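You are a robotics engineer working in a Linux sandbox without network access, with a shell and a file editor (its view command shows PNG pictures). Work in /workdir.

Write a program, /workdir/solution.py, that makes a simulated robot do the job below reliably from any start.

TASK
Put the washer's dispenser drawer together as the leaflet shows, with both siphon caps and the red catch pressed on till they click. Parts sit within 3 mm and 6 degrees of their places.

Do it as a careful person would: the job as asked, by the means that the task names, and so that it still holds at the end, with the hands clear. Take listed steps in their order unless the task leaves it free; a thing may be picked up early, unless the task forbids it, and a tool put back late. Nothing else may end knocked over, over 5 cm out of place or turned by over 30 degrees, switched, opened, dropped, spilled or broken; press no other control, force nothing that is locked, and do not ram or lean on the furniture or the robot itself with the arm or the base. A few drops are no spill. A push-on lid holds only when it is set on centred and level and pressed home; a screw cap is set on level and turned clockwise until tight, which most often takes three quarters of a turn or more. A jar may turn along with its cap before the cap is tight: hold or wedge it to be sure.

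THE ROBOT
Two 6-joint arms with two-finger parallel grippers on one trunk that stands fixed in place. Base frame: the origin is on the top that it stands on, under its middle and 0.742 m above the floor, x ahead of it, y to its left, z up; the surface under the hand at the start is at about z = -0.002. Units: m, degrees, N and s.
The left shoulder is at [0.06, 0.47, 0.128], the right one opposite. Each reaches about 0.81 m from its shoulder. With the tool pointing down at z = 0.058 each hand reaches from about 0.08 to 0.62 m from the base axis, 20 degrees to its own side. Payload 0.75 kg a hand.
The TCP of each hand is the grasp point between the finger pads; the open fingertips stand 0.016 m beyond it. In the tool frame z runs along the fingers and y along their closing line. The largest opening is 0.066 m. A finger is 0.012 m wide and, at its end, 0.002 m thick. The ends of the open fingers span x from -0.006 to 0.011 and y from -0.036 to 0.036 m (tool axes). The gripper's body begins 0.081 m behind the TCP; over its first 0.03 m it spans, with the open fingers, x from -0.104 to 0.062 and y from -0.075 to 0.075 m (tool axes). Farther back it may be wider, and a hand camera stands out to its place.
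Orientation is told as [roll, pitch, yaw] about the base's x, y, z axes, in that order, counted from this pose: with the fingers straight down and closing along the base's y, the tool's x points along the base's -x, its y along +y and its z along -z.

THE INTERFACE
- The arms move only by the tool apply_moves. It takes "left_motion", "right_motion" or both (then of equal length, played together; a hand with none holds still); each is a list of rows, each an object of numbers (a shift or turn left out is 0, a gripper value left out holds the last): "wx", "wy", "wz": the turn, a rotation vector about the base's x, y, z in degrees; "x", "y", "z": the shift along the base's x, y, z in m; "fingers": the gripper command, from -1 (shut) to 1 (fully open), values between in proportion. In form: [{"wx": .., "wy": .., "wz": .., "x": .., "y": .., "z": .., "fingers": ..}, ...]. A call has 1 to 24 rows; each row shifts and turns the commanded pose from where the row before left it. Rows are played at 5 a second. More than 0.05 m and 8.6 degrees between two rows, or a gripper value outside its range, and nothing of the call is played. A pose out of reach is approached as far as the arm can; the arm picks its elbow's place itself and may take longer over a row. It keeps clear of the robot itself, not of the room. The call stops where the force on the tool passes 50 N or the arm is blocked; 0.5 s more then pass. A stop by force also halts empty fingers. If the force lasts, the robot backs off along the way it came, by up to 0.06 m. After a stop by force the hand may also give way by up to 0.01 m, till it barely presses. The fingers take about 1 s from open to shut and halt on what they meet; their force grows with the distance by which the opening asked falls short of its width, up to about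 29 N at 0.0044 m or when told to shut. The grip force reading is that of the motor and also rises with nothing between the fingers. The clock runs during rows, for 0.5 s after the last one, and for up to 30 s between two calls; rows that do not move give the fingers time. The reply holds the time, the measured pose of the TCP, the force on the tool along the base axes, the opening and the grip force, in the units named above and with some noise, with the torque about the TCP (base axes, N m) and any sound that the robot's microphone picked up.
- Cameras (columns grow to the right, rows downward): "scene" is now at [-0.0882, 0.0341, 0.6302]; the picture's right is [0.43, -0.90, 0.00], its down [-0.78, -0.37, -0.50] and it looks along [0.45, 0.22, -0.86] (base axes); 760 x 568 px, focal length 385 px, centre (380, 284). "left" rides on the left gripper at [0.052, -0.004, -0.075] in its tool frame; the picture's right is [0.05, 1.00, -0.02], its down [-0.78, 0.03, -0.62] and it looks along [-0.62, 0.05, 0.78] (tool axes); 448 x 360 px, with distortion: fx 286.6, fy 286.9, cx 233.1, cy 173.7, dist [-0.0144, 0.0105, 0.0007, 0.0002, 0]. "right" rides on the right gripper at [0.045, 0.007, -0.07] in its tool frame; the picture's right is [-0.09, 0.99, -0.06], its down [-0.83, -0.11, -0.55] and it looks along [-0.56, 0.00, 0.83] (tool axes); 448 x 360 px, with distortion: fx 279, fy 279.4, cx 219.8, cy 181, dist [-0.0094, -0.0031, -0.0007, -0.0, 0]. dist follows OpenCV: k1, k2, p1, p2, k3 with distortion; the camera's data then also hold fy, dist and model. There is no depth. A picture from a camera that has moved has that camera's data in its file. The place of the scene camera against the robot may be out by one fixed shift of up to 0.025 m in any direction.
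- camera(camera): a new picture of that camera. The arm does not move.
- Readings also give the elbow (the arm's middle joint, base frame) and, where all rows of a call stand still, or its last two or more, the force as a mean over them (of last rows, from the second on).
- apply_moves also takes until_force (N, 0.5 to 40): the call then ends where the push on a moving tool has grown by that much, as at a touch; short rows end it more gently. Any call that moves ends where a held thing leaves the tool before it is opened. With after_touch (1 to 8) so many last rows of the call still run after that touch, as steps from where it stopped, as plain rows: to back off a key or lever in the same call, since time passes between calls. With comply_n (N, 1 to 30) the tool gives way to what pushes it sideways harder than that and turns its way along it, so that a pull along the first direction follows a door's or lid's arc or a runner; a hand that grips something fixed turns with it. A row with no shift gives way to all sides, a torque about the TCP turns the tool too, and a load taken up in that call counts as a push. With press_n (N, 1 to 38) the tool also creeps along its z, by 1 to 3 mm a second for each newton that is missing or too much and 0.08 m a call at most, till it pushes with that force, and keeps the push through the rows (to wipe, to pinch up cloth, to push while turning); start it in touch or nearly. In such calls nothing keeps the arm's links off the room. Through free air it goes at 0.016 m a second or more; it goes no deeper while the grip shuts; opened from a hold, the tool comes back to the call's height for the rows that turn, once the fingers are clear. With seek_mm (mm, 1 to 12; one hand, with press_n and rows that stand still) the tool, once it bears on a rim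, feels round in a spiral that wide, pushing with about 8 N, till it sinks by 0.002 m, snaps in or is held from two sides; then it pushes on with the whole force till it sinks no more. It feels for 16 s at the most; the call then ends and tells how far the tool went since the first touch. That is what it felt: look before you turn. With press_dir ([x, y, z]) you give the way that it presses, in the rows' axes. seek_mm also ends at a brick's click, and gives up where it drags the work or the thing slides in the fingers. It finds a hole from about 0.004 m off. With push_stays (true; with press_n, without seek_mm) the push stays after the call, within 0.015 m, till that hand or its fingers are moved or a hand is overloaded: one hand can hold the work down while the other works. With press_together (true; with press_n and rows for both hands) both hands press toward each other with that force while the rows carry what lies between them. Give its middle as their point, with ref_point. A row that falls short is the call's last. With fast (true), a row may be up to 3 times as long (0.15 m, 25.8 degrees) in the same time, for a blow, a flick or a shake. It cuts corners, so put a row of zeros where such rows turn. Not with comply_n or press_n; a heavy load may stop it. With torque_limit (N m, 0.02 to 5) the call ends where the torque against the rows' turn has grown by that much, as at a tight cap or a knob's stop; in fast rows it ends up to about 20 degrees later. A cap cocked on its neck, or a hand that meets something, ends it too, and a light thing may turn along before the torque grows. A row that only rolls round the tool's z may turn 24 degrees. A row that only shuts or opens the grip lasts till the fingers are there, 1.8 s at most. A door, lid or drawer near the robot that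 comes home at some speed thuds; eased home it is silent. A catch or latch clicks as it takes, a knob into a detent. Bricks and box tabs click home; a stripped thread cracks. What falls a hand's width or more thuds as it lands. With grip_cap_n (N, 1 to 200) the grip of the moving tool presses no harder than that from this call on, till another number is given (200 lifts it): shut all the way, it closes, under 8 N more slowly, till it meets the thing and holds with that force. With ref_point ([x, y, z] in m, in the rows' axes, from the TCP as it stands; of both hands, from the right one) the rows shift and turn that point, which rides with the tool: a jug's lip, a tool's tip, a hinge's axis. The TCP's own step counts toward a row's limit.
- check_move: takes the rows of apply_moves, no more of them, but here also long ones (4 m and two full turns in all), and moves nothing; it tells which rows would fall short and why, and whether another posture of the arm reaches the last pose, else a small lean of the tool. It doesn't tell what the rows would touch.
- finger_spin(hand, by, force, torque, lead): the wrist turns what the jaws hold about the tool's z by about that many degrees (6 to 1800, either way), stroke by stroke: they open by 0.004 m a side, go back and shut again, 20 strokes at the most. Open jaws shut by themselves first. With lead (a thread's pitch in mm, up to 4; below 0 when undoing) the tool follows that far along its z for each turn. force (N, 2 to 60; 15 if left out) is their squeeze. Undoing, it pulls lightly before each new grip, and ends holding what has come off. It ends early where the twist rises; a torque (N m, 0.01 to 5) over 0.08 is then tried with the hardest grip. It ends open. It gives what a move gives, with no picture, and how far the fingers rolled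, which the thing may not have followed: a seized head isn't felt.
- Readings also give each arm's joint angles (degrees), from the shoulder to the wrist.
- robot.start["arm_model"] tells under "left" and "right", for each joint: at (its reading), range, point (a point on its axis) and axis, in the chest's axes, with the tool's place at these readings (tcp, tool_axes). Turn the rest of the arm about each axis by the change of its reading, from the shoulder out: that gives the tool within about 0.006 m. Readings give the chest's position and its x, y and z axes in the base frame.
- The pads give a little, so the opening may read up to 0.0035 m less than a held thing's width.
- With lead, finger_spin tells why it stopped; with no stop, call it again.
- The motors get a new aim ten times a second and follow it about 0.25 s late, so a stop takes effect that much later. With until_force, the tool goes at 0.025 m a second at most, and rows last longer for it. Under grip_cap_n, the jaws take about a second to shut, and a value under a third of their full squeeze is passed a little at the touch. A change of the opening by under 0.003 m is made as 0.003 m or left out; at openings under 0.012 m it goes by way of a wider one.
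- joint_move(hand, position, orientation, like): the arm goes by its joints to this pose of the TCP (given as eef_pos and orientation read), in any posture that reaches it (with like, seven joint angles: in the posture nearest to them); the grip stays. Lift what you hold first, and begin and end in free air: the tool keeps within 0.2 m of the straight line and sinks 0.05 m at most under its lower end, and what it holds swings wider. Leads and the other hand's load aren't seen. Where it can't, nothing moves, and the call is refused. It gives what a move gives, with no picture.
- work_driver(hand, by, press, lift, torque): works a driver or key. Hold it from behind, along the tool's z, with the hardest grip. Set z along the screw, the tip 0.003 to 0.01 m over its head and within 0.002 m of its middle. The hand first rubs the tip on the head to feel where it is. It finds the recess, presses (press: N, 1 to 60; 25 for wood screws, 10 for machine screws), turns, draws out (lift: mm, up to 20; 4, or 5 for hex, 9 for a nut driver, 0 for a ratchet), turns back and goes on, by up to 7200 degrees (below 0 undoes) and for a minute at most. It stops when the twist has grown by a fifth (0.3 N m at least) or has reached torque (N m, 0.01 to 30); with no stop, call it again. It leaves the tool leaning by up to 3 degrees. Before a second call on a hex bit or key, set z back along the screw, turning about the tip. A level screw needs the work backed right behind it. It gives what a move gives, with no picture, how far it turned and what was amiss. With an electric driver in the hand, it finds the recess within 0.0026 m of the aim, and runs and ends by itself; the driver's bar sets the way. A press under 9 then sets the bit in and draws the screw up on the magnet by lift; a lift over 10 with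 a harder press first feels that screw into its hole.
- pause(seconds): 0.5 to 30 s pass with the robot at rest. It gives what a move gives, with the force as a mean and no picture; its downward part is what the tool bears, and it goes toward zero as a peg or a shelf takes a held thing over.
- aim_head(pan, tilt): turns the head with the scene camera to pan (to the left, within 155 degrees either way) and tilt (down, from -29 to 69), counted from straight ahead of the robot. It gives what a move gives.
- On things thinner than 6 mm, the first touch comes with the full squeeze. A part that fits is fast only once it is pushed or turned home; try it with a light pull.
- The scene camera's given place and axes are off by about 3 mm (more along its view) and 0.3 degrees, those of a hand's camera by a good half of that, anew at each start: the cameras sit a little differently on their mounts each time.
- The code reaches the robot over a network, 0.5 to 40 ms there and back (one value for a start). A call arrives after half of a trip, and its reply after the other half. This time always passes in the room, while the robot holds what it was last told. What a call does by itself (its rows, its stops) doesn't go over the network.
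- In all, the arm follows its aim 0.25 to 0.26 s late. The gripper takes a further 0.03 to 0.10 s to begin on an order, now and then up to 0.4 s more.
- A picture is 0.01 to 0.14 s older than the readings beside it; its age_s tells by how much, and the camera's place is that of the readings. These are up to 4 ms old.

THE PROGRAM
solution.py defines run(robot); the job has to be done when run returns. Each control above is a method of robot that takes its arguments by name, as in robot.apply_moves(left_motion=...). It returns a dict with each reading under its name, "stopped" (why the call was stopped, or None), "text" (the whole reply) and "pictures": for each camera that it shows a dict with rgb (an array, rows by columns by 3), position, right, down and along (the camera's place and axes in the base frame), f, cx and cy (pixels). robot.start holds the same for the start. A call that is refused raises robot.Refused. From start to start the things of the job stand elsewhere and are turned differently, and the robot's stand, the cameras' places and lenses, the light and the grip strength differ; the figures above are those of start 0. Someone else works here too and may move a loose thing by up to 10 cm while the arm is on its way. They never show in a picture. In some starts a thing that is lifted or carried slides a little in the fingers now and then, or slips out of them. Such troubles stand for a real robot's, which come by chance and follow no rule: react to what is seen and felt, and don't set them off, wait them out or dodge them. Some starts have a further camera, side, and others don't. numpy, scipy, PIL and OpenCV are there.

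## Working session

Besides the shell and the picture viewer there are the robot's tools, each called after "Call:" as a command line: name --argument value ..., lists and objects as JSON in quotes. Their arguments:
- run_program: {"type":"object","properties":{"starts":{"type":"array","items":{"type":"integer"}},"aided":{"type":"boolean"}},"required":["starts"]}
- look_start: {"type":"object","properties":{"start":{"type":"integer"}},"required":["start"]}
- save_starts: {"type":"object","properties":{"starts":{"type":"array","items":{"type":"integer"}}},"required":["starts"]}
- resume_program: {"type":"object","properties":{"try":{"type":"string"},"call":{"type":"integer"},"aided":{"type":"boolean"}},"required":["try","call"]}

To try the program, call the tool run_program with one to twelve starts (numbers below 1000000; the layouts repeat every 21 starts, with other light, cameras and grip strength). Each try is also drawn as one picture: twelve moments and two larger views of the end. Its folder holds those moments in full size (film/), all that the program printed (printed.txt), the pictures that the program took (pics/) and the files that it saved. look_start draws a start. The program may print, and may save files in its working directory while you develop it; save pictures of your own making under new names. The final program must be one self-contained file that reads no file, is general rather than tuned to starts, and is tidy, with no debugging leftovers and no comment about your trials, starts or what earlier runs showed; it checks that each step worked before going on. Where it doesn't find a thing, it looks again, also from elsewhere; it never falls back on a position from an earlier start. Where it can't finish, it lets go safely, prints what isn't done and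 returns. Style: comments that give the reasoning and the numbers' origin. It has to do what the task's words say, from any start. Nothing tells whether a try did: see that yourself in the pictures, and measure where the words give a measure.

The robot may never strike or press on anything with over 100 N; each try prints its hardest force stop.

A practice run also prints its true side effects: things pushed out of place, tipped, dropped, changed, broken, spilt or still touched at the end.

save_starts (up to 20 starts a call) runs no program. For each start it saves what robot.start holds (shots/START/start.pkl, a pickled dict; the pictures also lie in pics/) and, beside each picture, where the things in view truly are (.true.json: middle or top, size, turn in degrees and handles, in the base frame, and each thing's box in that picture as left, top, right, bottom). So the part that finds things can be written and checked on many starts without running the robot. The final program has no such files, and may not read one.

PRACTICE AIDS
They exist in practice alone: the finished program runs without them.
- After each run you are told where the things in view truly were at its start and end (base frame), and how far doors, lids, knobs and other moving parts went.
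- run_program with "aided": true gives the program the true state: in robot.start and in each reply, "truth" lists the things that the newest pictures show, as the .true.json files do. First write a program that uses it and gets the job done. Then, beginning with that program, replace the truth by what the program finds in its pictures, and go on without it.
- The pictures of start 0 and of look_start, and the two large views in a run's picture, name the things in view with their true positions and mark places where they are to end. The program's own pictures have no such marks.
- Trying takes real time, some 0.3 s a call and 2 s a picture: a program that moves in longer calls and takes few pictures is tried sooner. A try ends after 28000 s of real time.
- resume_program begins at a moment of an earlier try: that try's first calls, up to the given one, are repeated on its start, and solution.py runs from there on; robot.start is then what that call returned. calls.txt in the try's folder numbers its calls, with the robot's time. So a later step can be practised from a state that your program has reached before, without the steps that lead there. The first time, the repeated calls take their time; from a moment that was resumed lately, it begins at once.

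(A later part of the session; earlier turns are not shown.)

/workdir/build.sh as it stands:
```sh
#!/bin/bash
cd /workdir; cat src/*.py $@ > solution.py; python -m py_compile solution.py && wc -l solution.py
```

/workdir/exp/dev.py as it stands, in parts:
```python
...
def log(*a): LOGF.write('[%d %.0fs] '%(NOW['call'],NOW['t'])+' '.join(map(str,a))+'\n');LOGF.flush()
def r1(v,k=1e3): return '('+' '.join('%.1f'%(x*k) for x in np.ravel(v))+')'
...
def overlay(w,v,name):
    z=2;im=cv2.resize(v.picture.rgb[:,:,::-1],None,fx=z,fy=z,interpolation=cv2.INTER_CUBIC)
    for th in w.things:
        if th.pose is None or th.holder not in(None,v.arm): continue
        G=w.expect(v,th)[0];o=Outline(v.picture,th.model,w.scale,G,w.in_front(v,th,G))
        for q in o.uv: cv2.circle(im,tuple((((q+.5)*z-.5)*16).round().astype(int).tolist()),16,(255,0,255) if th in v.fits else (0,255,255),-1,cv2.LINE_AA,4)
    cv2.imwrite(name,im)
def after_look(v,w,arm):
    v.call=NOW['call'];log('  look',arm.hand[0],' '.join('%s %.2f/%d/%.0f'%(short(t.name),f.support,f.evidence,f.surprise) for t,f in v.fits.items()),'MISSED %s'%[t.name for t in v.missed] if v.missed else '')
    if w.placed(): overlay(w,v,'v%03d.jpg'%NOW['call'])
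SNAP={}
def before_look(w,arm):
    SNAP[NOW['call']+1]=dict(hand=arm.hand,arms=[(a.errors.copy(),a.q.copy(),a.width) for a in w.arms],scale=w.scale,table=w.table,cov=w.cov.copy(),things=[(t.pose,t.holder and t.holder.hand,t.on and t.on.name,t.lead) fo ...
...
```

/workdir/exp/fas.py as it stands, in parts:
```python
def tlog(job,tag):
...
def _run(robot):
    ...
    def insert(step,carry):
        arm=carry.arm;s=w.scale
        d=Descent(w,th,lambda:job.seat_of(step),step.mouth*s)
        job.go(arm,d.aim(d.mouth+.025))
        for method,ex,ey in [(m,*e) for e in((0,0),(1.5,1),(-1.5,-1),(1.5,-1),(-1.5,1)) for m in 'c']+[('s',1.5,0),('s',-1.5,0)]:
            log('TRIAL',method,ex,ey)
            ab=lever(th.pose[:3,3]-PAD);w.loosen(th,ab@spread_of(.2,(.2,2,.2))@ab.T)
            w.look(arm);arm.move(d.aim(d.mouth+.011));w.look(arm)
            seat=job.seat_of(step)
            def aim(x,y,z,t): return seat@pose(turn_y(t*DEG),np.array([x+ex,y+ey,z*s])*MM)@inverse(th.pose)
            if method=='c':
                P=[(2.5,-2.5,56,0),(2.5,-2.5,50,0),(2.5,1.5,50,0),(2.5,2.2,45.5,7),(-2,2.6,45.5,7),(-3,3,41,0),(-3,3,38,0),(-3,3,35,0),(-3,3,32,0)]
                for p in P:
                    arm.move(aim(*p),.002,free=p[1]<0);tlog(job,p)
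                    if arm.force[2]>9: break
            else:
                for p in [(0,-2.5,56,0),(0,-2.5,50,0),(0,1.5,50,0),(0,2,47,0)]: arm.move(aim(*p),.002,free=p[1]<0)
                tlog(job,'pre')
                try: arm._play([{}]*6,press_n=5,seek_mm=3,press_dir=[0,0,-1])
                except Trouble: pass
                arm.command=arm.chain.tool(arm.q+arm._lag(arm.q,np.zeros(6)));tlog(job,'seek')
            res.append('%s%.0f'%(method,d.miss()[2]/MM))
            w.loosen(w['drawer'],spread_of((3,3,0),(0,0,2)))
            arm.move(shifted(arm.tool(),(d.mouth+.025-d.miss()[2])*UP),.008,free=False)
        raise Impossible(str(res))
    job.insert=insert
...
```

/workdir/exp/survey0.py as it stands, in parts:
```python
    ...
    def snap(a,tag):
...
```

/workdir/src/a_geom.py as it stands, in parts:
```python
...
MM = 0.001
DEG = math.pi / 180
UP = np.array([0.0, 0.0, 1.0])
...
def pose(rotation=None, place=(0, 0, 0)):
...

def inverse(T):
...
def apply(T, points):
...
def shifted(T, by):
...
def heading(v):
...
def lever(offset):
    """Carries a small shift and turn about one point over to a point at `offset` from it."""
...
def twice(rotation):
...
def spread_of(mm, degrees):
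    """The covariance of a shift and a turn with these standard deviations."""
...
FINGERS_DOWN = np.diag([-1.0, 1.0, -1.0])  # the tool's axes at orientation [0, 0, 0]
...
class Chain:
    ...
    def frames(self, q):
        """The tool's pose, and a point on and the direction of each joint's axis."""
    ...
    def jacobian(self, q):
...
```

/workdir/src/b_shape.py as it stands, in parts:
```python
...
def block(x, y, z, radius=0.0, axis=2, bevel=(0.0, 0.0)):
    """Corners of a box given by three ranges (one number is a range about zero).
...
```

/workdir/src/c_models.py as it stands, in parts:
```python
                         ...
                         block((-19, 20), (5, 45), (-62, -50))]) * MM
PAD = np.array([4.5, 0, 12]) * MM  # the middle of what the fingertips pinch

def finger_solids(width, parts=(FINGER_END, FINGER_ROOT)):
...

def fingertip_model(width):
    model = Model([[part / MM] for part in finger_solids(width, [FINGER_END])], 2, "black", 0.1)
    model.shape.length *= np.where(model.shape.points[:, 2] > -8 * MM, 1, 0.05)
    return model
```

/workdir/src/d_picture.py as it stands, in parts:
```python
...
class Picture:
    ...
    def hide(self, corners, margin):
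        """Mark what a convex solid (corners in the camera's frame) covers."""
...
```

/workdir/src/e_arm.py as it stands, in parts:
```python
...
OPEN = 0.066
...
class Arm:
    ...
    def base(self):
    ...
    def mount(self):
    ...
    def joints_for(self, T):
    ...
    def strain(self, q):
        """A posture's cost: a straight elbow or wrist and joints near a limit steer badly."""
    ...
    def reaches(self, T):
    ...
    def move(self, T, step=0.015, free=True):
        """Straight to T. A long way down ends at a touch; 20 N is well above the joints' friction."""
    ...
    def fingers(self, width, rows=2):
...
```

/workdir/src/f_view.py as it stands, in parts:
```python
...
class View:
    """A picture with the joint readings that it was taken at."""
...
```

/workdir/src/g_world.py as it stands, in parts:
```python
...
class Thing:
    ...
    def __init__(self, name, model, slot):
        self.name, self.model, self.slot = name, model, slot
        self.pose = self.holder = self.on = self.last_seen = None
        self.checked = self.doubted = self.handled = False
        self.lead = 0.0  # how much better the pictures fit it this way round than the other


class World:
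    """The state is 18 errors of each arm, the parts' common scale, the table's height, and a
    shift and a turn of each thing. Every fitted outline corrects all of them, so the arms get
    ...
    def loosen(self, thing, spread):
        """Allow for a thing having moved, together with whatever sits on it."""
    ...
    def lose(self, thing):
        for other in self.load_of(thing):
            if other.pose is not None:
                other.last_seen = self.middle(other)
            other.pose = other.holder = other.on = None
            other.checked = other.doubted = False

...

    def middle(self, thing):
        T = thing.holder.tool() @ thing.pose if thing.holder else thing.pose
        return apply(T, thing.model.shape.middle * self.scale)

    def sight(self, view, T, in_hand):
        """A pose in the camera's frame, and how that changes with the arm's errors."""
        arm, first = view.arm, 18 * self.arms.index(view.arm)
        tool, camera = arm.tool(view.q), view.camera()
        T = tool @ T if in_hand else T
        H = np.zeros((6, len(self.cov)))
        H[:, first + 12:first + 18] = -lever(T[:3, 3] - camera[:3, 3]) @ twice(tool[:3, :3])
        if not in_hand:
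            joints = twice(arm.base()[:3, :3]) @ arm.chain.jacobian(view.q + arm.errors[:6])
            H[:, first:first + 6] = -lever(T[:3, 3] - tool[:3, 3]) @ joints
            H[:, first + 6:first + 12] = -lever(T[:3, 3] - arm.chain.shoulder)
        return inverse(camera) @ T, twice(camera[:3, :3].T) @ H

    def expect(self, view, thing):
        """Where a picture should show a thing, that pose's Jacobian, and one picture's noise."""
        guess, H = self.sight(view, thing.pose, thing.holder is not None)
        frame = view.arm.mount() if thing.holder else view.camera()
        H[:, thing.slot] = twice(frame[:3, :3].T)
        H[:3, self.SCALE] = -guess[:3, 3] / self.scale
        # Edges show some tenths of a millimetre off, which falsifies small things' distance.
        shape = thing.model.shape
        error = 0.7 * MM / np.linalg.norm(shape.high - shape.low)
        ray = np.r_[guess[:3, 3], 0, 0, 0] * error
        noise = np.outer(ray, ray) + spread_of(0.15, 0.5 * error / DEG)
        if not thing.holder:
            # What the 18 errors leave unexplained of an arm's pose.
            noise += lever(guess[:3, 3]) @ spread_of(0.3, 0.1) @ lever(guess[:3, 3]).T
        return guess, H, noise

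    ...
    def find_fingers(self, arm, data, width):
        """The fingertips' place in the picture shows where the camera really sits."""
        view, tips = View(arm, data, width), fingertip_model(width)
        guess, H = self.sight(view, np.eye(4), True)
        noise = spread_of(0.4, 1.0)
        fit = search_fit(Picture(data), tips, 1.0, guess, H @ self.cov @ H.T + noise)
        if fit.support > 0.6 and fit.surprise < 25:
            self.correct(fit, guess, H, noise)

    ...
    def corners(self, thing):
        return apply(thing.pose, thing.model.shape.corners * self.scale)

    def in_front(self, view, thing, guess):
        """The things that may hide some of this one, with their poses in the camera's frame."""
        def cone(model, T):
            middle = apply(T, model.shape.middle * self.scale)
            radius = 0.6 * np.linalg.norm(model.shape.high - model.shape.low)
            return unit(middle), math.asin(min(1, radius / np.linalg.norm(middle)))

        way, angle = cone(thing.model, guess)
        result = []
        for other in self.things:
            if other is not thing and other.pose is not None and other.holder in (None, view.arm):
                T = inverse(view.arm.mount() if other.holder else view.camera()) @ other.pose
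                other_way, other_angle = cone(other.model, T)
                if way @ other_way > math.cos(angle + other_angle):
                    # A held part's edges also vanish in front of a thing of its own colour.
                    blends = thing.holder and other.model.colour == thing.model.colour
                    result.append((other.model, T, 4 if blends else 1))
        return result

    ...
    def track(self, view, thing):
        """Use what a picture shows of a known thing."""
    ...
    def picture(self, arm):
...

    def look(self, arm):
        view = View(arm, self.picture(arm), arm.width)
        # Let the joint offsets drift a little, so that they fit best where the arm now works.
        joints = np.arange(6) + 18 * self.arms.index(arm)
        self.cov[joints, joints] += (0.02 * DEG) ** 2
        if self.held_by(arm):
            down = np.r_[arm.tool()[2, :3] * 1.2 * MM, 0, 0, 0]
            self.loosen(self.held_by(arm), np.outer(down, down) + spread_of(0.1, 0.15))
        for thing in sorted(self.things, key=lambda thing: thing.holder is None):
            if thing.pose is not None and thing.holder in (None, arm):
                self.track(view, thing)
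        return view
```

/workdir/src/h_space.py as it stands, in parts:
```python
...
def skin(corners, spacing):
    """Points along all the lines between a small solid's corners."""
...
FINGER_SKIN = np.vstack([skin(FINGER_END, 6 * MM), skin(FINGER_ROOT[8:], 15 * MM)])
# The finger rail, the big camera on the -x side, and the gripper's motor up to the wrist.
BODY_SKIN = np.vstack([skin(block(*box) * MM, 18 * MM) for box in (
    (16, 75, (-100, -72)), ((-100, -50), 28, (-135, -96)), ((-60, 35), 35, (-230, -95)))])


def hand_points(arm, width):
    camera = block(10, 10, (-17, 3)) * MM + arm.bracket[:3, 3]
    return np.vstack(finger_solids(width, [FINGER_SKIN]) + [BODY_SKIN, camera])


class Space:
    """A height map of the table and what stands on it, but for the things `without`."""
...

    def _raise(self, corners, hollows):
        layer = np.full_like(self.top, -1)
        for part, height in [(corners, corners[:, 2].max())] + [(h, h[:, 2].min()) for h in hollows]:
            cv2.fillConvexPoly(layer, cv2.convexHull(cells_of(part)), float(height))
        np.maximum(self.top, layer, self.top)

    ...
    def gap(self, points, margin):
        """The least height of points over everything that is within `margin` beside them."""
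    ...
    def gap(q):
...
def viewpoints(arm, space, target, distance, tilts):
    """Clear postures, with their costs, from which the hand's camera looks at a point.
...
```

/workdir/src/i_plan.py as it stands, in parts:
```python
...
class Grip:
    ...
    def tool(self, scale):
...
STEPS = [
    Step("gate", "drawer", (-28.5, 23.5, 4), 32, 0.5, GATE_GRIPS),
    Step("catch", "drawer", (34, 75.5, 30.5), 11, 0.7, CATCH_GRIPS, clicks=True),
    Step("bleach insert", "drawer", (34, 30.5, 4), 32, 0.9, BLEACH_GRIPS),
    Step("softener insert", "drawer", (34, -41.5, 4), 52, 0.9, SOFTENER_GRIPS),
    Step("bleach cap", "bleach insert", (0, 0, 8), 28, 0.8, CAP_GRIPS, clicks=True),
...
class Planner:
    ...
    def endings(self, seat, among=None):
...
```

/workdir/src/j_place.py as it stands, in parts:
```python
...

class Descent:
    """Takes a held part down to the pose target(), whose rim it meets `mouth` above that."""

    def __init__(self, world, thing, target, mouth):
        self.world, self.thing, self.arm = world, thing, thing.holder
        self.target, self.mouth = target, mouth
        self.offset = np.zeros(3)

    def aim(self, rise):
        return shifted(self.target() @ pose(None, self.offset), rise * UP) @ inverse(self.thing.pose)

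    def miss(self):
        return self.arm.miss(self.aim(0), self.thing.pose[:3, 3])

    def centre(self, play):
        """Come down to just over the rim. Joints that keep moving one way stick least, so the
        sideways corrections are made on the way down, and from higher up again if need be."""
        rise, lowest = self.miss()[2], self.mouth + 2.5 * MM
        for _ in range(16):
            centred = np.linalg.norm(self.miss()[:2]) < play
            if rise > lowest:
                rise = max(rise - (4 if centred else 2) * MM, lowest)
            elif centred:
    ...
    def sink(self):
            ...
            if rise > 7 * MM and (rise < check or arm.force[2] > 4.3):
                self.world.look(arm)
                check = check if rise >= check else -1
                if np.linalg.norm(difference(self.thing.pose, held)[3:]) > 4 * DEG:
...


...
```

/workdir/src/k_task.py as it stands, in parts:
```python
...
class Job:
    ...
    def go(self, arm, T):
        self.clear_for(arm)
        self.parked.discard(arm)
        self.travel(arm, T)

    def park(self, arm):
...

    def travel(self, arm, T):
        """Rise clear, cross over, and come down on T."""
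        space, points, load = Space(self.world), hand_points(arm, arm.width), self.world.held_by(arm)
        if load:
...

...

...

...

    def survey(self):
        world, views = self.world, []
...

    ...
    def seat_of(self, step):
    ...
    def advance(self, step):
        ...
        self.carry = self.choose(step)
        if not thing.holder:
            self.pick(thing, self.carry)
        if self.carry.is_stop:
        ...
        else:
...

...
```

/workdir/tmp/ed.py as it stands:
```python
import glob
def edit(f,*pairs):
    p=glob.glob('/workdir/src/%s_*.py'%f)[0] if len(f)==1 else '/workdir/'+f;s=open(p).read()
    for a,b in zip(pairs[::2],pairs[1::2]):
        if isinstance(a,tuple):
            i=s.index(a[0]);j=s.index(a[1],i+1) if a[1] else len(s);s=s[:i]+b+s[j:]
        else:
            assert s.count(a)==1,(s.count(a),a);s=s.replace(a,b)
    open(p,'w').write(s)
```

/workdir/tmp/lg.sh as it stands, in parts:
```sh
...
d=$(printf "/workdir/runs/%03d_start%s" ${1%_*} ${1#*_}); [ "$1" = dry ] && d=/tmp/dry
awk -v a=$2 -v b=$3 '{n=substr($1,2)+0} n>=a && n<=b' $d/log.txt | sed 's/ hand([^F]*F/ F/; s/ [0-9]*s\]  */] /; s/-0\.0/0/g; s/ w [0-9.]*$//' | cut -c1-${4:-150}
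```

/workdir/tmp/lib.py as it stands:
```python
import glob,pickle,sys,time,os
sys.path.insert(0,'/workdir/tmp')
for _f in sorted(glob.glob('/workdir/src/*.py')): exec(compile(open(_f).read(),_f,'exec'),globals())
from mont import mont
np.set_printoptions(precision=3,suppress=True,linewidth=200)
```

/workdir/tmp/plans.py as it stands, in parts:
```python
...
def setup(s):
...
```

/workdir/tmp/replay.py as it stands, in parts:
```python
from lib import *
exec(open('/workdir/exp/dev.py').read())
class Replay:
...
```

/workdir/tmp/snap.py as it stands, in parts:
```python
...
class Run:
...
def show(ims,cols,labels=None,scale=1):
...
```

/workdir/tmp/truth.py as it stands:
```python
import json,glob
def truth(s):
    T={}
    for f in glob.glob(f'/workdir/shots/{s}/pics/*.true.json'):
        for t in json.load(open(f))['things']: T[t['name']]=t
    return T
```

View /workdir/tmp/a.png

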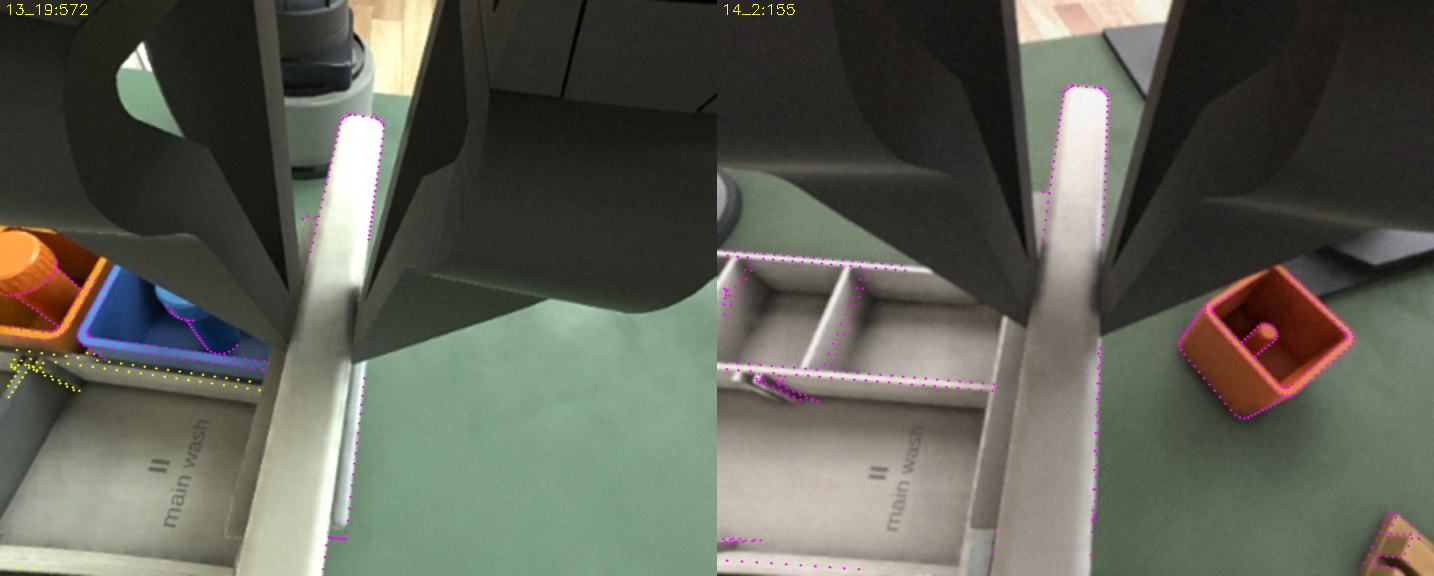

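```bash
cd /workdir && cat > tmp/e1.py <<'E'
from ed import edit
edit('g',
('    def sight(self','    def expect'),
'''    def drift(self, arm, q, point):
        """How an arm's errors shift and turn a point that rides on its tool."""
        first, H = 18 * self.arms.index(arm), np.zeros((6, len(self.cov)))
        joints = twice(arm.base()[:3, :3]) @ arm.chain.jacobian(q + arm.errors[:6])
        H[:, first:first + 6] = lever(point - arm.tool(q)[:3, 3]) @ joints
        H[:, first + 6:first + 12] = lever(point - arm.chain.shoulder)
        return H

    def sight(self, view, T, holder):
        """A pose in the camera's frame, and how that changes with the arms' errors."""
        arm, camera, carried = view.arm, view.camera(), 0
        if holder:
            q = view.q if holder is arm else holder.q
            T = holder.tool(q) @ T
            carried = self.drift(holder, q, T[:3, 3])
        H, first = carried - self.drift(arm, view.q, T[:3, 3]), 18 * self.arms.index(arm) + 12
        H[:, first:first + 6] = -lever(T[:3, 3] - camera[:3, 3]) @ twice(arm.tool(view.q)[:3, :3])
        return inverse(camera) @ T, twice(camera[:3, :3].T) @ H

''',
'''thing.pose, thing.holder is not None)
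        frame = view.arm.mount() if thing.holder else view.camera()
        H[:, thing.slot] = twice(frame[:3, :3].T)
''','''thing.pose, thing.holder)
        H[:, thing.slot] = twice(guess[:3, :3] @ thing.pose[:3, :3].T)
''',
'''        if not thing.holder:
            # What the 18''','''        if thing.holder is not view.arm:
            # What the 18''',
'self.sight(view, np.eye(4), True)','self.sight(view, np.eye(4), arm)',
'''    def middle(self, thing):
        T = thing.holder.tool() @ thing.pose if thing.holder else thing.pose
        return apply(T, thing.model.shape.middle * self.scale)
''','''    def middle(self, thing):
        return apply(thing.in_room(), thing.model.shape.middle * self.scale)
''',
'''this way round than the other
''','''this way round than the other

    def in_room(self):
        return self.holder.tool() @ self.pose if self.holder else self.pose
''',
'apply(thing.pose, thing.model.shape.corners * self.scale)','apply(thing.in_room(), thing.model.shape.corners * self.scale)',
'''other.pose is not None and other.holder in (None, view.arm):
                T = inverse(view.arm.mount() if other.holder else view.camera()) @ other.pose
''','''other.pose is not None:
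                T = inverse(view.camera()) @ other.in_room()
''',
('    def look(self, arm):',None),
'''    def look(self, arm, without=None):
        view = View(arm, self.picture(arm), arm.width)
        for other in self.arms:
            for solid in hand_solids(other.width) if other is not arm else ():
                corners = apply(inverse(view.camera()) @ other.tool(), solid)
                if corners[:, 2].min() > 0.03:
                    view.picture.hide(corners, 3)
        # Let the joint offsets drift a little, so that they fit best where the arm now works.
        joints = np.arange(6) + 18 * self.arms.index(arm)
        self.cov[joints, joints] += (0.02 * DEG) ** 2
        for thing in sorted(self.things, key=lambda thing: thing.holder is not arm):
            if thing.holder and thing is not without:
                # Only the other hand's camera can tell a small pivot from a slide.
                down, about = np.r_[thing.holder.tool()[2, :3] * 1.2 * MM, 0, 0, 0], lever(thing.pose[:3, 3] - PAD)
                slack = spread_of(0.1, 0.15) if thing.holder is arm else spread_of((1, 0.2, 1), (0.3, 2, 0.3))
                self.loosen(thing, np.outer(down, down) + about @ slack @ about.T)
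            if thing.pose is not None and thing is not without:
                self.track(view, thing)
        return view
''')
edit('c','''PAD = np''','''# The finger rail, the big camera on the -x side, and the gripper's motor up to the wrist.
HAND_BODY = [block(16, 75, (-100, -72)) * MM, block((-100, -50), 28, (-135, -96)) * MM,
             block((-60, 35), 35, (-230, -95)) * MM]
PAD = np''',
'''def fingertip_model''','''def hand_solids(width):
    return finger_solids(width) + HAND_BODY


def fingertip_model''')
edit('h',('# The finger rail','def hand_points'),'''BODY_SKIN = np.vstack([skin(box, 18 * MM) for box in HAND_BODY])


''',
'''    def _raise(''','''    def add_arm(self, arm, load):
        """Count another arm's hand and forearm, and the corners of its load, as obstacles."""
        elbow, wrist = arm.chain.frames(arm.q)[1][2:4]
        forearm = np.vstack([joint + block(30, 30, 30) * MM for joint in (elbow, wrist)])
        for corners in [apply(arm.tool(), box) for box in HAND_BODY] + [forearm] + load:
            self._raise(corners, [])

    def _raise(''')
edit('j',('class Descent','    def aim'),'''class Descent:
    """Takes a held part down to the pose target(), whose rim it meets `mouth` above that."""

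    def __init__(self, world, thing, target, mouth):
        self.world, self.thing, self.arm = world, thing, thing.holder
        self.target, self.mouth = target, mouth
        self.offset = np.zeros(3)
        self.onlooker = None  # the other arm, if its camera watches from the side

    def look(self):
        if self.onlooker is None:
            return self.world.look(self.arm)
        self.world.look(self.arm, without=self.thing)
        return self.world.look(self.onlooker)

''',
'self.world.look(arm)\n','self.look()\n')
edit('k',
'''    def travel(self, arm, T):
        """Rise clear, cross over, and come down on T."""
        space, points, load = Space(self.world), hand''','''    def space_for(self, arm):
        world, space = self.world, Space(self.world)
        for other in world.arms:
            if other is not arm and other not in self.parked:
                space.add_arm(other, [world.corners(thing) for thing in world.things if thing.holder is other])
        return space

    def travel(self, arm, T):
        """Rise clear, cross over, and come down on T."""
        self.parked.discard(arm)
        space, points, load = self.space_for(arm), hand''',
'''        self.parked.discard(arm)
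        self.travel(arm, T)
''','''        self.travel(arm, T)
''',
'''    def survey(self):''','''    def post_onlooker(self, holder, seat):
        """Bring the other hand's camera to where it sees a seat from the front or the back."""
        arm = next(other for other in self.world.arms if other is not holder)
        space, target, options = self.space_for(arm), apply(seat, [0, 0.02, 0.06]), []
        room = Space(self.world)
        for distance in (0.26, 0.32, 0.38, 0.45):
            for cost, q in viewpoints(arm, space, target, distance, (-20, -10, -30, -40)):
                way = -(arm.tool(q) @ arm.mount())[:3, 2]
                if room.gap(target + np.outer(np.linspace(0.1, distance, 20), way), 30 * MM) > 0.04:
                    options.append((cost + 25 * distance - 8 * min(abs(way @ seat[:3, 1]), 0.65), q))
        for _, q in sorted(options, key=lambda option: option[0])[:6]:
            if arm.reaches(arm.tool(q)):
                self.travel(arm, arm.tool(q))
                arm.fingers(OPEN)
                return arm
        return None

    def survey(self):''')
edit('exp/dev.py','def after_look(v,w,arm):','def after_look(v,w,arm,**k):','def before_look(w,arm):','def before_look(w,arm,**k):',' or th.holder not in(None,v.arm)','')
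edit('tmp/snap.py',' or th.holder not in(None,v.arm)','')
E
cd tmp && python e1.py && cd .. && python - <<'E'
import sys
sys.path.insert(0,'tmp')
from ed import edit
edit('exp/fas.py',("        for method,ex","        raise Imp"),'''        d.onlooker=job.post_onlooker(arm,job.seat_of(step));log('ONLOOKER',d.onlooker and r1(apply(inverse(job.seat_of(step))@d.onlooker.tool(),d.onlooker.mount()[:3,3])))
        for method in 'pwpwpw':
            log('TRIAL',method);d.offset=np.array([0,-1.5 if method=='w' else -.2,0])*MM
            d.look();arm.move(d.aim(d.mouth+.011));d.look()
            d.centre(step.play);tlog(job,'centred')
            if method=='w':
                for y,z in((-1.5,53.5),(-1.3,51.5),(0,50.5),(1,49.5)):
                    d.offset[1]=y*MM;arm.move(d.aim(z*MM*s),free=y<0)
                d.offset[1]=.5*MM;w.loosen(w['drawer'],spread_of((.5,1,0),(0,0,.3)));tlog(job,'wall')
            for z in (53,50,47,44,41,38,35)[2*(method=='w'):]:
                arm.move(d.aim(z*MM*s),free=False)
                if arm.force[2]>9: break
            tlog(job,'end')
            res.append('%s%.0f'%(method,d.miss()[2]/MM/s))
            w.loosen(w['drawer'],spread_of((1.5,1.5,0),(0,0,1)))
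            arm.move(shifted(arm.tool(),(d.mouth+.025-d.miss()[2])*UP),.008,free=False)
''')
E
./build.sh exp/dev.py exp/fas.py; export OMP_NUM_THREADS=1 OPENBLAS_NUM_THREADS=1; cat tmp/dry.py | head -30
```

```text
2196 solution.py
from fake import *
if sys.argv[1]!='-': exec(open(sys.argv[1]).read())
os.makedirs('/tmp/dry',exist_ok=True);os.chdir('/tmp/dry');os.system('rm -f /tmp/dry/*')
for s in eval(sys.argv[2]):
    t=time.time();r=Fake(s);run(r);print(s,r.calls,r.pics,r.rows,r.events,'%.0f s'%(time.time()-t),report(r),flush=True)
```

```bash
cd /workdir && cat tmp/plans.py; sed -n 1,200p tmp/fake.py | cut -c1-220
```

```text
from fake import *
def setup(s):
    r=Fake(s);w=World(r);w.scale=r.s;w.table=r.z;L=layout(s)['dispenser drawer leaflet']
    for a in w.arms: a.errors=r.A[a.hand].errors
    Y=(MAP_XY-L['centre'][:2])@turn_z(L['yaw']*DEG)[:2,:2];w.bare=~((abs(Y[...,0])<.21)&(Y[...,1]>-.09))&(MAP_XY[...,0]<.62)&(MAP_XY[...,1]>-.55)
    for th in w.things: th.pose=r.P[th.name]
    return w
if __name__=='__main__':
  for s in eval(sys.argv[1]):
    w=setup(s);o=[];t=time.time()
    for st in STEPS:
        seat=w[st.ground].pose@pose(None,st.seat*w.scale);pl=Planner(w,st);p=pl.plan(seat);txt=''
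        for k in range(3):
            if p is None: txt+='NONE';break
            txt+='%s%d'%(p.arm.hand[0].upper(),round(math.atan2(p.grip.rotation[2,0],-p.grip.rotation[2,2])/DEG))+'t'*(p.grip.width<.01)
            e=lambda T:'%d'%(p.arm.joints_for(T@p.grip.tool(w.scale))[2]/DEG)
            txt+='(%s>%s)'%(e(w[st.name].pose@p.twin),e(p.goal if p.is_stop else seat@p.goal))
            if not p.is_stop: break
            txt+='^' if p.goal[2,2]>.9 else '_';w[st.name].pose=p.goal;pl=Planner(w,st);p=pl.plan(seat)
        w[st.name].pose=seat;o.append(txt)
    print(s,'%.0fs'%(time.time()-t),'|'.join(o),flush=True)
"""Rough stand-in robot: soft joints, joint offsets, ray-cast pictures, kinematic grasping."""
from lib import *
from truth import truth
NAMES={'dispenser drawer':('drawer',DRAWER,(225,225,220)),'fascia panel':('fascia',FASCIA,(225,225,220)),'softener insert':('softener insert',SOFTENER_INSERT,(50,110,190)),'bleach insert':('bleach insert',BLEACH_INSERT,(
'slotted block':('block',BLOCK,(190,135,70)),'liquid gate':('gate',GATE,(115,115,120)),'softener siphon cap':('softener cap',SOFTENER_CAP,(50,110,200)),'bleach siphon cap':('bleach cap',BLEACH_CAP,(225,130,30)),'release 
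def true_poses(T,s=None):
    if s is None: s=sum(T['dispenser drawer']['size'])/.371
    out={}
    for n,(k,m,c) in NAMES.items():
        if n not in T: continue
        t=T[n];R=turn_z(t['yaw']*DEG)
        if 'cap' in n: R=R@turn_y(-t.get('tilt',0)*DEG)
        if 'catch' in n: R=R@turn_x(t.get('tilt',0)*DEG)
        out[k]=pose(R,np.array(t['centre'])-R@m.shape.middle*s)
    return out,s
def layout(s):
    T={}
    for k in (s%21+21,s%21,s):
        if k<40: T.update(truth(k))
    g=T['liquid gate'];T.setdefault('slotted block',dict(g,centre=np.array(g['centre'])-[0,0,.022]))
    T.setdefault('dispenser drawer leaflet',dict(centre=[.66,.15,.12],yaw=-90));T.setdefault('release catch',dict(centre=[.17,-.1,0],yaw=40,tilt=90))
    return T
def orientation_of(T): return Rotation.from_matrix(T[:3, :3] @ FINGERS_DOWN).as_euler("xyz", degrees=True)
Chain.to_reading=lambda self,q:np.insert(q * self.signs / DEG, 2, 0.0)
class Fake:
    def check_move(s,**k):
        s.checks=getattr(s,'checks',0)+1;assert 1<=len(list(k.values())[0])<=24;return dict(text='every row is in reach')
    class Refused(Exception): pass
    def __init__(s,k,offsets=1):
        s.start=pickle.load(open(f'/workdir/shots/{k}/start.pkl','rb'));T=layout(k);s.P,s.s=true_poses(T);s.rng=rng=np.random.default_rng(k)
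        s.z=s.P['drawer'][2,3];s.M={v[0]:v[1] for v in NAMES.values()};s.C={v[0]:v[2] for v in NAMES.values()}
        for n in s.P: s.P[n][2,3]+=s.z+(.005*s.s if n=='gate' else 0)-apply(s.P[n],s.M[n].shape.corners*s.s)[:,2].min()
        L=T['dispenser drawer leaflet'];s.fixed=[(pose(turn_z(L['yaw']*DEG)@turn_x(-35*DEG),L['centre']),[[hull_of(block(205,1,158)*MM)[0]]],(215,212,205)),(np.eye(4),[[hull_of(rod(53,(-10,70))*MM)[0]]],(120,120,115))]
        s.A={};s.calls=s.pics=s.rows=0;s.held={};s.events=[];s.home=set();s.hook=None
        for h in('left','right'):
            a=s.A[h]=Arm(s,h);a.errors=rng.normal(0,1,18)*World.ARM_DOUBT*.85*offsets;a.width=OPEN;s.held[h]=None
        for h in s.A: s.start['pictures'][h]=s.camera(h)['pictures'][h]
    def camera(s,camera):
        s.pics+=1;a=s.A[camera];d=dict(s.start['pictures'][camera]);told=a.chain.tool(a.q)@a.bracket
        d.update(position=told[:3,3],right=told[:3,0],down=told[:3,1],along=told[:3,2]);p=Picture(d);C=a.tool()@a.mount()
        if not hasattr(a,'rays'): a.rays=p.rays(np.stack(np.meshgrid(np.arange(448),np.arange(360)),-1))
        W=a.rays@C[:3,:3].T;Z=np.where(W[...,2]<0,(s.z-C[2,3])/np.minimum(W[...,2],-1e-6),9.);X=C[:3,3]+W*Z[...,None]
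        im=np.where(((abs(X[...,0]-.32)<.48)&(abs(X[...,1]-.1)<.75))[...,None],[85.,120,95],[150.,140,135])
        I=inverse(C);items=[(I@s.pose_of(n),s.s,s.M[n].shape.solids,s.M[n].shape.parts,s.C[n]) for n in s.P]+[(I@T,1,so,None,c) for T,so,c in s.fixed]
        F=finger_solids(a.width);items.append((inverse(a.mount()),1,[[hull_of(f)[0]] for f in F],[[f] for f in F],(30,30,30)))
        for T,k,solids,parts,col in items:
            for i,pl in enumerate(solids):
                st=1
                if parts:
                    c=apply(T,parts[i][0]*k)
                    if c[:,2].max()<0: continue
                    uv=p.project(c);lo=np.clip(uv.min(0)-3,0,p.size).astype(int);hi=np.clip(uv.max(0)+4,0,p.size).astype(int)
                    if (hi<=lo).any(): continue
                else: lo,hi,st=(0,0),p.size,4
                w=(slice(lo[1],hi[1]),slice(lo[0],hi[0]));R=a.rays[w][::st,::st];sh=R.shape[:2];R=(R.reshape(-1,3)@T[:3,:3]).astype('f4');o=inverse(T)[:3,3]/k
                def span(P):
                    sl=R@P[:,:3].T.astype('f4')+1e-9;t=-(P[:,:3]@o+P[:,3]).astype('f4')/sl;e=np.where(sl<0,t,-9);l=np.where(sl>0,t,9);return e.max(1),l.min(1),P[e.argmax(1),:3],-P[l.argmin(1),:3]
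                e,l,n,_=span(pl[0]);dark=np.ones(len(e))
                for P in pl[1:]:
                    e2,l2,_,n2=span(P);m=(e2<=e)&(l2>e);e=np.where(m,l2,e);n=np.where(m[:,None],n2,n);dark[m]=.3 if len(P)>22 or np.ptp(parts[i][1][:,0])<.02 else .8
                n=n@(C@T)[:3,:3].T;sha=((.68+.3*n[:,2]+.1*n[:,0]+.05*n[:,1])*dark).reshape(sh);z=np.where((e<l)&(e>0),e*k,99).reshape(sh)
                if st>1: z,sha=(v.repeat(st,0).repeat(st,1) for v in(z,sha))
                m=z<Z[w];Z[w][m]=z[m];im[w][m]=sha[m][:,None]*col
        d['rgb']=np.clip(cv2.GaussianBlur(im,(0,0),.8)+s.rng.normal(0,2,(360,448,1)),0,255).astype('u1')
        return {'pictures':{camera:d}}
    def pose_of(s,n):
        for h,v in s.held.items():
            if v and v[0]==n: return s.A[h].tool()@v[1]
        return s.P[n]
    def apply_moves(s,**k):
        s.calls+=1;h=[x[:-7] for x in k if x.endswith('_motion')][0];a=s.A[h];rows=k[h+'_motion'];assert 1<=len(rows)<=24;s.text='';s.stop=None;a.f=0
        for r in rows:
            s.rows+=1;d=np.array([r.get(x,0) for x in('x','y','z','wx','wy','wz')],float);assert np.linalg.norm(d[:3])<=.05 and np.linalg.norm(d[3:])<=8.6
            a.command=nudged(a.command,d*np.repeat([1,DEG],3));qc=a.chain.joints(nudged(a.command,s.rng.normal(0,1,6)*np.repeat([.0003,.001],3)*d.any()),a.q)
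            if qc is None or a.chain.room(qc)<0: s.events.append('out of reach');continue
            if abs(qc-a.q).max()>.7: s.events.append('joint jump')
            q=np.clip(a.q,qc-a._lag(qc,np.ones(6)),qc-a._lag(qc,-np.ones(6)));s.physics(a,q,r)
            if s.stop: break
        out={'text':s.text,'stopped':s.stop,'t':s.rows*.2+s.calls*.5}
        for h,a in s.A.items():
            T=a.chain.tool(a.q);out.update({h+'_eef_pos':T[:3,3].round(4),h+'_orientation':orientation_of(T).round(1),h+'_joint angles':a.chain.to_reading(a.q).round(1),h+'_force':[0,0,getattr(a,'f',0)],h+'_width':a.widt
        return out
    def physics(s,a,q,r):
        a.q=q
        if 'fingers' in r: a.width=(r['fingers']+1)/2*OPEN
if os.path.exists('/workdir/tmp/fakephys.py'): exec(open('/workdir/tmp/fakephys.py').read())
```

```bash
cd /workdir/tmp && export OMP_NUM_THREADS=1 OPENBLAS_NUM_THREADS=1; cat > onl.py <<'E'
from plans import *
for s in eval(sys.argv[1]):
    w=setup(s)
    for st in STEPS: w[st.name].pose=w[st.ground].pose@pose(None,st.seat*w.scale)
    j=Job.__new__(Job);j.world=w;th=w['fascia'];seat=th.pose;E=Planner(w,st).endings(seat)
    if not E: print(s,'no ending');continue
    arm,g=min(E,key=lambda k:E[k][0]);arm.q=arm.joints_for(shifted(seat,.078*UP)@g.tool(w.scale));th.holder=arm;th.pose=inverse(g.tool(w.scale))
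    o=[a for a in w.arms if a is not arm][0];o.q=o.joints_for(pose(FINGERS_DOWN,o.chain.shoulder+[.22,0,.12]));j.parked={o}
    def follow(path,*a,**k): o.q=path[-1]
    o.follow=follow;o.fingers=lambda x:0;t=time.time()
    r=j.post_onlooker(arm,seat)
    print(s,arm.hand[0],(seat[:2,3]*100).round(),round(heading(seat[:3,1])/DEG),r and ((apply(inverse(seat)@o.tool(),o.mount()[:3,3])*100).round(),'%.1f'%o.strain(o.q)),end=' | ')
E
python onl.py "range(21)"
```

```text
0 l [19. 13.] 115 (array([ -6., -18.,  21.]), '0.0') | 1 l [35.  6.] 154 (array([-13., -15.,  21.]), '0.0') | 2 l [17. 24.] -106 (array([-8., 23., 19.]), '0.0') | 3 l [-2. 16.] -9 (array([10., 20., 22.]), '0.0') | 4 l [31. 18.] 6 (array([ 11., -19.,  18.]), '0.0') | 5 l [45. 29.] -96 (array([13., 27., 22.]), '0.3') | 6 l [20. 13.] -41 (array([ 8., 20., 23.]), '0.0') | 7 l [ 9. 18.] -10 (array([16., 16., 21.]), '0.0') | 8 no ending
9 l [15.  8.] 61 (array([ 14., -17.,  16.]), '0.0') | 10 r [50. -2.] 165 (array([15., 19., 19.]), '0.0') | 11 l [24. 18.] -86 (array([ 0., 24., 20.]), '0.0') | 12 l [28. 21.] -5 (array([ 17., -16.,  15.]), '0.0') | 13 l [11. 22.] -74 (array([-6., 23., 19.]), '0.0') | 14 l [36. 31.] -84 (array([10., 29., 21.]), '0.1') | 15 no ending
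16 l [19. 19.] -95 (array([-13.,  19.,  20.]), '0.0') | 17 l [37. 16.] -173 (array([-10.,  19.,  23.]), '0.6') | 18 l [40. 12.] 78 (array([  0., -19.,  21.]), '0.0') | 19 l [21.  3.] -97 (array([-4., 24., 19.]), '0.0') | 20 l [33. 13.] -163 (array([-8., 22., 20.]), '0.0') | 
```

Call:
run_program --starts '[2,19,4]' --aided true

```text
start 2: the program ran to its end; ended at 147 s after 145 calls; force stops 0; side effects: none; picture: runs/015_start2/film.png
truly, at the start (base frame, m): dispenser drawer middle [0.139, 0.144, 0.021], turned 164.0 degrees; softener insert middle [0.322, -0.007, 0.016], turned -166.0 degrees; bleach insert middle [0.188, 0.323, 0.016], turned 106.0 degrees; liquid gate middle [0.328, 0.369, 0.025], turned 29.0 degrees; fascia panel middle [0.208, -0.021, 0.028], turned -122.0 degrees; softener siphon cap middle [0.309, 0.204, 0.004], turned -117.0 degrees; bleach siphon cap middle [0.3, 0.12, 0.004], turned -23.0 degrees; release catch middle [0.333, 0.428, 0.002], turned 174.0 degrees; slotted block middle [0.329, 0.35, 0.003], turned -154.0 degrees; dispenser drawer leaflet middle [0.56, 0.205, 0.122], turned -85.0 degrees
truly, at the end (base frame, m): dispenser drawer middle [0.138, 0.14, 0.021], turned 164.0 degrees; softener insert middle [0.322, -0.007, 0.016], turned -166.0 degrees; bleach insert middle [0.188, 0.323, 0.016], turned 106.0 degrees; liquid gate middle [0.328, 0.369, 0.025], turned 29.0 degrees; fascia panel middle [0.166, 0.237, 0.031], turned 164.0 degrees; softener siphon cap middle [0.309, 0.204, 0.004], turned -117.0 degrees; bleach siphon cap middle [0.3, 0.12, 0.004], turned -23.0 degrees; slotted block middle [0.329, 0.35, 0.003], turned -154.0 degrees; dispenser drawer leaflet middle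 [0.56, 0.205, 0.122], turned -85.0 degrees
Trying again: stopped in row 3 (left hand): the held thing left the tool; the commanded pose is now the measured one
snaps 0 thuds 0
VERDICT ['liquid gate(-91.0 -296.0 2.0)45 tilt 0', 'release catch(-142.1 -406.1 -33.0)10 tilt 90', 'bleach insert(-31.6 -220.2 -4.0)32 tilt 0', 'softener insert(-251.4 132.1 -4.0)30 tilt 0', 'bleach siphon cap(-195.2 -55.9 -28.5)0 tilt 86', 'softener siphon cap(-180.7 -67.2 -28.5)0 tilt 86']

start 19: the program ran to its end; ended at 480 s after 412 calls; force stops 0; side effects: dd front is still touched; picture: runs/015_start19/film.png
truly, at the start (base frame, m): dispenser drawer middle [0.202, -0.062, 0.021], turned 173.0 degrees; softener insert middle [0.198, 0.267, 0.016], turned -45.0 degrees; bleach insert middle [0.139, 0.158, 0.016], turned 139.0 degrees; liquid gate middle [0.369, -0.036, 0.024], turned -98.0 degrees; fascia panel middle [0.485, -0.02, 0.027], turned 70.0 degrees; softener siphon cap middle [0.39, 0.33, 0.004], turned -96.0 degrees; bleach siphon cap middle [0.307, 0.203, 0.004], turned 134.0 degrees; release catch middle [0.206, 0.078, 0.002], turned 174.0 degrees; slotted block middle [0.369, -0.036, 0.003], turned -99.0 degrees; dispenser drawer leaflet middle [0.66, -0.056, 0.13], turned -99.0 degrees
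truly, at the end (base frame, m): dispenser drawer middle [0.202, -0.061, 0.021], turned 172.0 degrees; softener insert middle [0.198, 0.267, 0.016], turned -45.0 degrees; bleach insert middle [0.139, 0.158, 0.016], turned 139.0 degrees; liquid gate middle [0.369, -0.036, 0.024], turned -98.0 degrees; fascia panel middle [0.216, 0.034, 0.104], turned 172.0 degrees; softener siphon cap middle [0.39, 0.33, 0.004], turned -96.0 degrees; bleach siphon cap middle [0.307, 0.203, 0.004], turned 134.0 degrees; release catch middle [0.206, 0.078, 0.002], turned 174.0 degrees; slotted block middle [0.369, -0.036, 0.003], turned -99.0 degrees; dispenser drawer leaflet middle [0.66, -0.056, 0.13], turned -99.0 degrees
Trying again: the gate hasn't been found yet
['p48', 'w49', 'p49', 'w49', 'p49', 'w48']
snaps 0 thuds 0
VERDICT ['liquid gate(-134.3 -70.7 1.1)-90 tilt 0', 'release catch(-17.5 -211.3 -32.5)2 tilt 90', 'bleach insert(60.0 -237.6 -4.0)-33 tilt 0', 'softener insert(16.7 -284.1 -4.0)-37 tilt 0', 'bleach siphon cap(-100.1 -305.6 -28.1)0 tilt 86', 'softener siphon cap(-164.7 -373.2 -28.1)0 tilt 86', 'fascia panel(-0.6 0.9 73.6)0 tilt 1']

start 4: the program ran to its end; ended at 237 s after 228 calls; force stops 0; side effects: dd front is still touched; picture: runs/015_start4/film.png
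truly, at the start (base frame, m): dispenser drawer middle [0.405, 0.186, 0.018], turned -84.0 degrees; softener insert middle [0.247, 0.269, 0.013], turned -105.0 degrees; bleach insert middle [0.219, 0.059, 0.013], turned 81.0 degrees; liquid gate middle [0.388, 0.034, 0.022], turned 89.0 degrees; fascia panel middle [0.172, -0.089, 0.024], turned 25.0 degrees; softener siphon cap middle [0.265, 0.144, 0.001], turned -62.0 degrees; bleach siphon cap middle [0.156, 0.282, 0.001], turned 69.0 degrees; release catch middle [0.04, 0.192, 0.0], turned 72.0 degrees; slotted block middle [0.388, 0.034, 0.0], turned -91.0 degrees; dispenser drawer leaflet middle [0.63, 0.188, 0.123], turned -83.0 degrees; descaler sachets box middle [0.539, 0.696, 0.025], turned -46.0 degrees
truly, at the end (base frame, m): dispenser drawer middle [0.405, 0.186, 0.018], turned -85.0 degrees; softener insert middle [0.247, 0.269, 0.013], turned -105.0 degrees; bleach insert middle [0.219, 0.059, 0.013], turned 81.0 degrees; liquid gate middle [0.388, 0.034, 0.022], turned 89.0 degrees; fascia panel middle [0.307, 0.174, 0.105], turned -83.0 degrees; softener siphon cap middle [0.265, 0.144, 0.001], turned -62.0 degrees; bleach siphon cap middle [0.156, 0.282, 0.001], turned 69.0 degrees; release catch middle [0.04, 0.192, 0.0], turned 72.0 degrees; slotted block middle [0.388, 0.034, 0.0], turned -91.0 degrees; dispenser drawer leaflet middle [0.63, 0.188, 0.123], turned -83.0 degrees
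Trying again: the fascia isn't where it was
Trying again: the fascia isn't where it was
['p47', 'w47', 'p47', 'w47', 'p47', 'w47']
snaps 0 thuds 0
VERDICT ['liquid gate(177.8 -53.2 2.0)-6 tilt 0', 'release catch(-71.1 -437.0 -31.7)-23 tilt 90', 'bleach insert(77.0 -226.2 -4.0)-14 tilt 0', 'softener insert(-129.7 -109.6 -4.0)-20 tilt 0', 'bleach siphon cap(-150.6 -269.5 -28.3)0 tilt 86', 'softener siphon cap(-3.6 -102.5 -28.3)0 tilt 86', 'fascia panel(3.4 -0.6 77.5)2 tilt 1']
```

```bash
cd /workdir && f() { grep -A$2 ONLOOKER runs/015_start$1/log.txt | sed 's/ hand([^F]*F/ F/; s/ [0-9]*s\]  */] /; s/-0\.0/0/g; s/ w [0-9.]*$//; s/drawer \[.*//' | cut -c1-100; }; f 2 200 | grep -B1 -E "TRUE|look r|ONL" | grep -v -E "^--|look l" | head -30;  f 19 60 | grep -B1 -E "TRUE|look r|ONL"| grep -v -E "^--|look l" | head -14; f 4 60 | grep -B1 -E "TRUE|look r|ONL"| grep -v -E "^--|look l" | head -14
```

```text
[52] ONLOOKER (-88.6 223.4 196.9)
[54] look r drawer 0.89/1267/2 fascia 0.73/349/5 bI 0.90/53/0 sC 0.86/96/1 bC 0.93/164/0 
[57] look r drawer 0.88/1243/1 fascia 0.74/346/1 sC 0.87/97/0 bC 0.93/164/0 
[73] (-0.2 -0.8 54.8)(0.0 -0.1 0.0) F (-1.3 0.7 1.6)
[74] TRUE centred (-0.2 -0.5 53.3) yaw -1.0 tilt 0 
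[78] (-2.1 1.9 48.0)(0.9 0.4 -0.2) F (-0.6 0.9 12.6)
[79] TRUE end (0.1 -1.5 47.3) yaw -1.0 tilt 1 
[82] look r drawer 0.89/1239/0 fascia 0.75/367/0 bI 0.90/65/0 sC 0.86/96/0 bC 0.93/165/0 
[85] look r drawer 0.89/1228/0 fascia 0.76/361/0 bI 0.87/39/0 sC 0.86/95/0 bC 0.92/164/0 
[92] (0.3 -1.5 54.7)(-0.1 -0.2 -0.1) F (-2.6 4.9 -2.3)
[93] TRUE centred (0.1 -1.5 54.3) yaw -1.0 tilt 0 
[97] (0.3 -0.1 50.2)(-0.2 -0.1 -0.2) F (0.8 0.8 -0.3)
[98] TRUE wall (-0.5 0.4 49.3) yaw -1.0 tilt 1 
[157] ONLOOKER (-39.9 240.8 187.9)
[159] look r drawer 0.76/1090/3 fascia 0.60/305/2 bI 0.80/59/0 block 0.54/260/1 
[162] look r drawer 0.76/1086/1 fascia 0.66/328/1 bI 0.74/36/0 block 0.54/259/1 
[178] (0.5 0 58.5)(0.0 -0.1 -0.1) F (0.0 -0.9 -5.2)
[179] TRUE centred (-0.1 -0.4 56.6) yaw 0.0 tilt 1 
[183] (-0.6 -0.1 47.1)(0.3 0.1 -0.2) F (1.7 -2.8 12.7)
[184] TRUE end (-1.0 -1.5 44.6) yaw -1.0 tilt 1 
[187] look r drawer 0.76/1090/2 fascia 0.71/357/1 bI 0.79/60/0 block 0.55/263/1 
[190] look r drawer 0.70/1003/0 fascia 0.64/311/0 bI 0.75/36/0 block 0.54/262/1 
[202] (0.5 -1.8 54.0)(0 0.0 -0.1) F (0.5 -2.2 2.5)
[203] TRUE centred (0.2 -2.4 51.6) yaw -1.0 tilt 0 
[207] (-0.1 0.1 47.2)(-0.2 -0.1 -0.1) F (-1.1 3.7 1.1)
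[208] TRUE wall (-1.1 -0.5 45.6) yaw -1.0 tilt 0 
[210] (-0.7 1.0 47.2)(0.1 0.0 -0.3) F (1.4 -1.0 12.9)
[74] ONLOOKER (111.6 -181.8 176.6)
[76] look r drawer 0.64/432/2 fascia 0.62/207/7 sI 0.82/232/3 bI 0.95/293/2 block 0.74/248/0 gate 0.
[79] look r drawer 0.70/305/1 fascia 0.70/191/1 sI 0.83/234/1 bI 0.96/294/1 block 0.75/254/0 gate 0.
[85] (-0.2 -0.5 54.4)(0 0.0 -0.1) F (0.7 -0.8 1.5)
[86] TRUE centred (2.7 -1.0 55.5) yaw 1.0 tilt 2 
[90] (-0.2 0 45.8)(0.3 -0.1 0.5) F (0.0 -2.3 11.2)
[91] TRUE end (2.7 -1.0 46.5) yaw 2.0 tilt 1 
[94] look r drawer 0.63/428/0 fascia 0.61/208/1 sI 0.83/233/0 bI 0.96/294/1 block 0.76/255/0 gate 0.
[97] look r drawer 0.66/296/0 fascia 0.70/191/1 sI 0.82/231/0 bI 0.96/295/1 block 0.75/252/0 gate 0.
[101] (-0.3 -1.1 55.0)(0.1 -0.1 -0.1) F (0.1 0.4 -0.4)
[102] TRUE centred (2.6 -2.0 55.5) yaw 1.0 tilt 2 
[106] (-0.1 0.8 47.9)(-0.1 0.1 0.0) F (-4.0 3.6 -2.7)
[107] TRUE wall (2.7 -1.0 48.5) yaw 1.0 tilt 2 
[109] (0.6 0.7 46.0)(0.2 0 0.2) F (2.4 -3.3 11.9)
```

```bash
cd /workdir/tmp && cat > t1.py <<'E'
from snap import *
ims=[];L=[]
for r,c in (('15_2',57),('15_19',162),('15_4',79)):
    im=cv2.imread(Run(r).d+'/v%03d.jpg'%c);ims.append(im[130:660,170:760]);L.append(r)
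show(ims,3,L)
E
python t1.py
```

```text
(no output)
```

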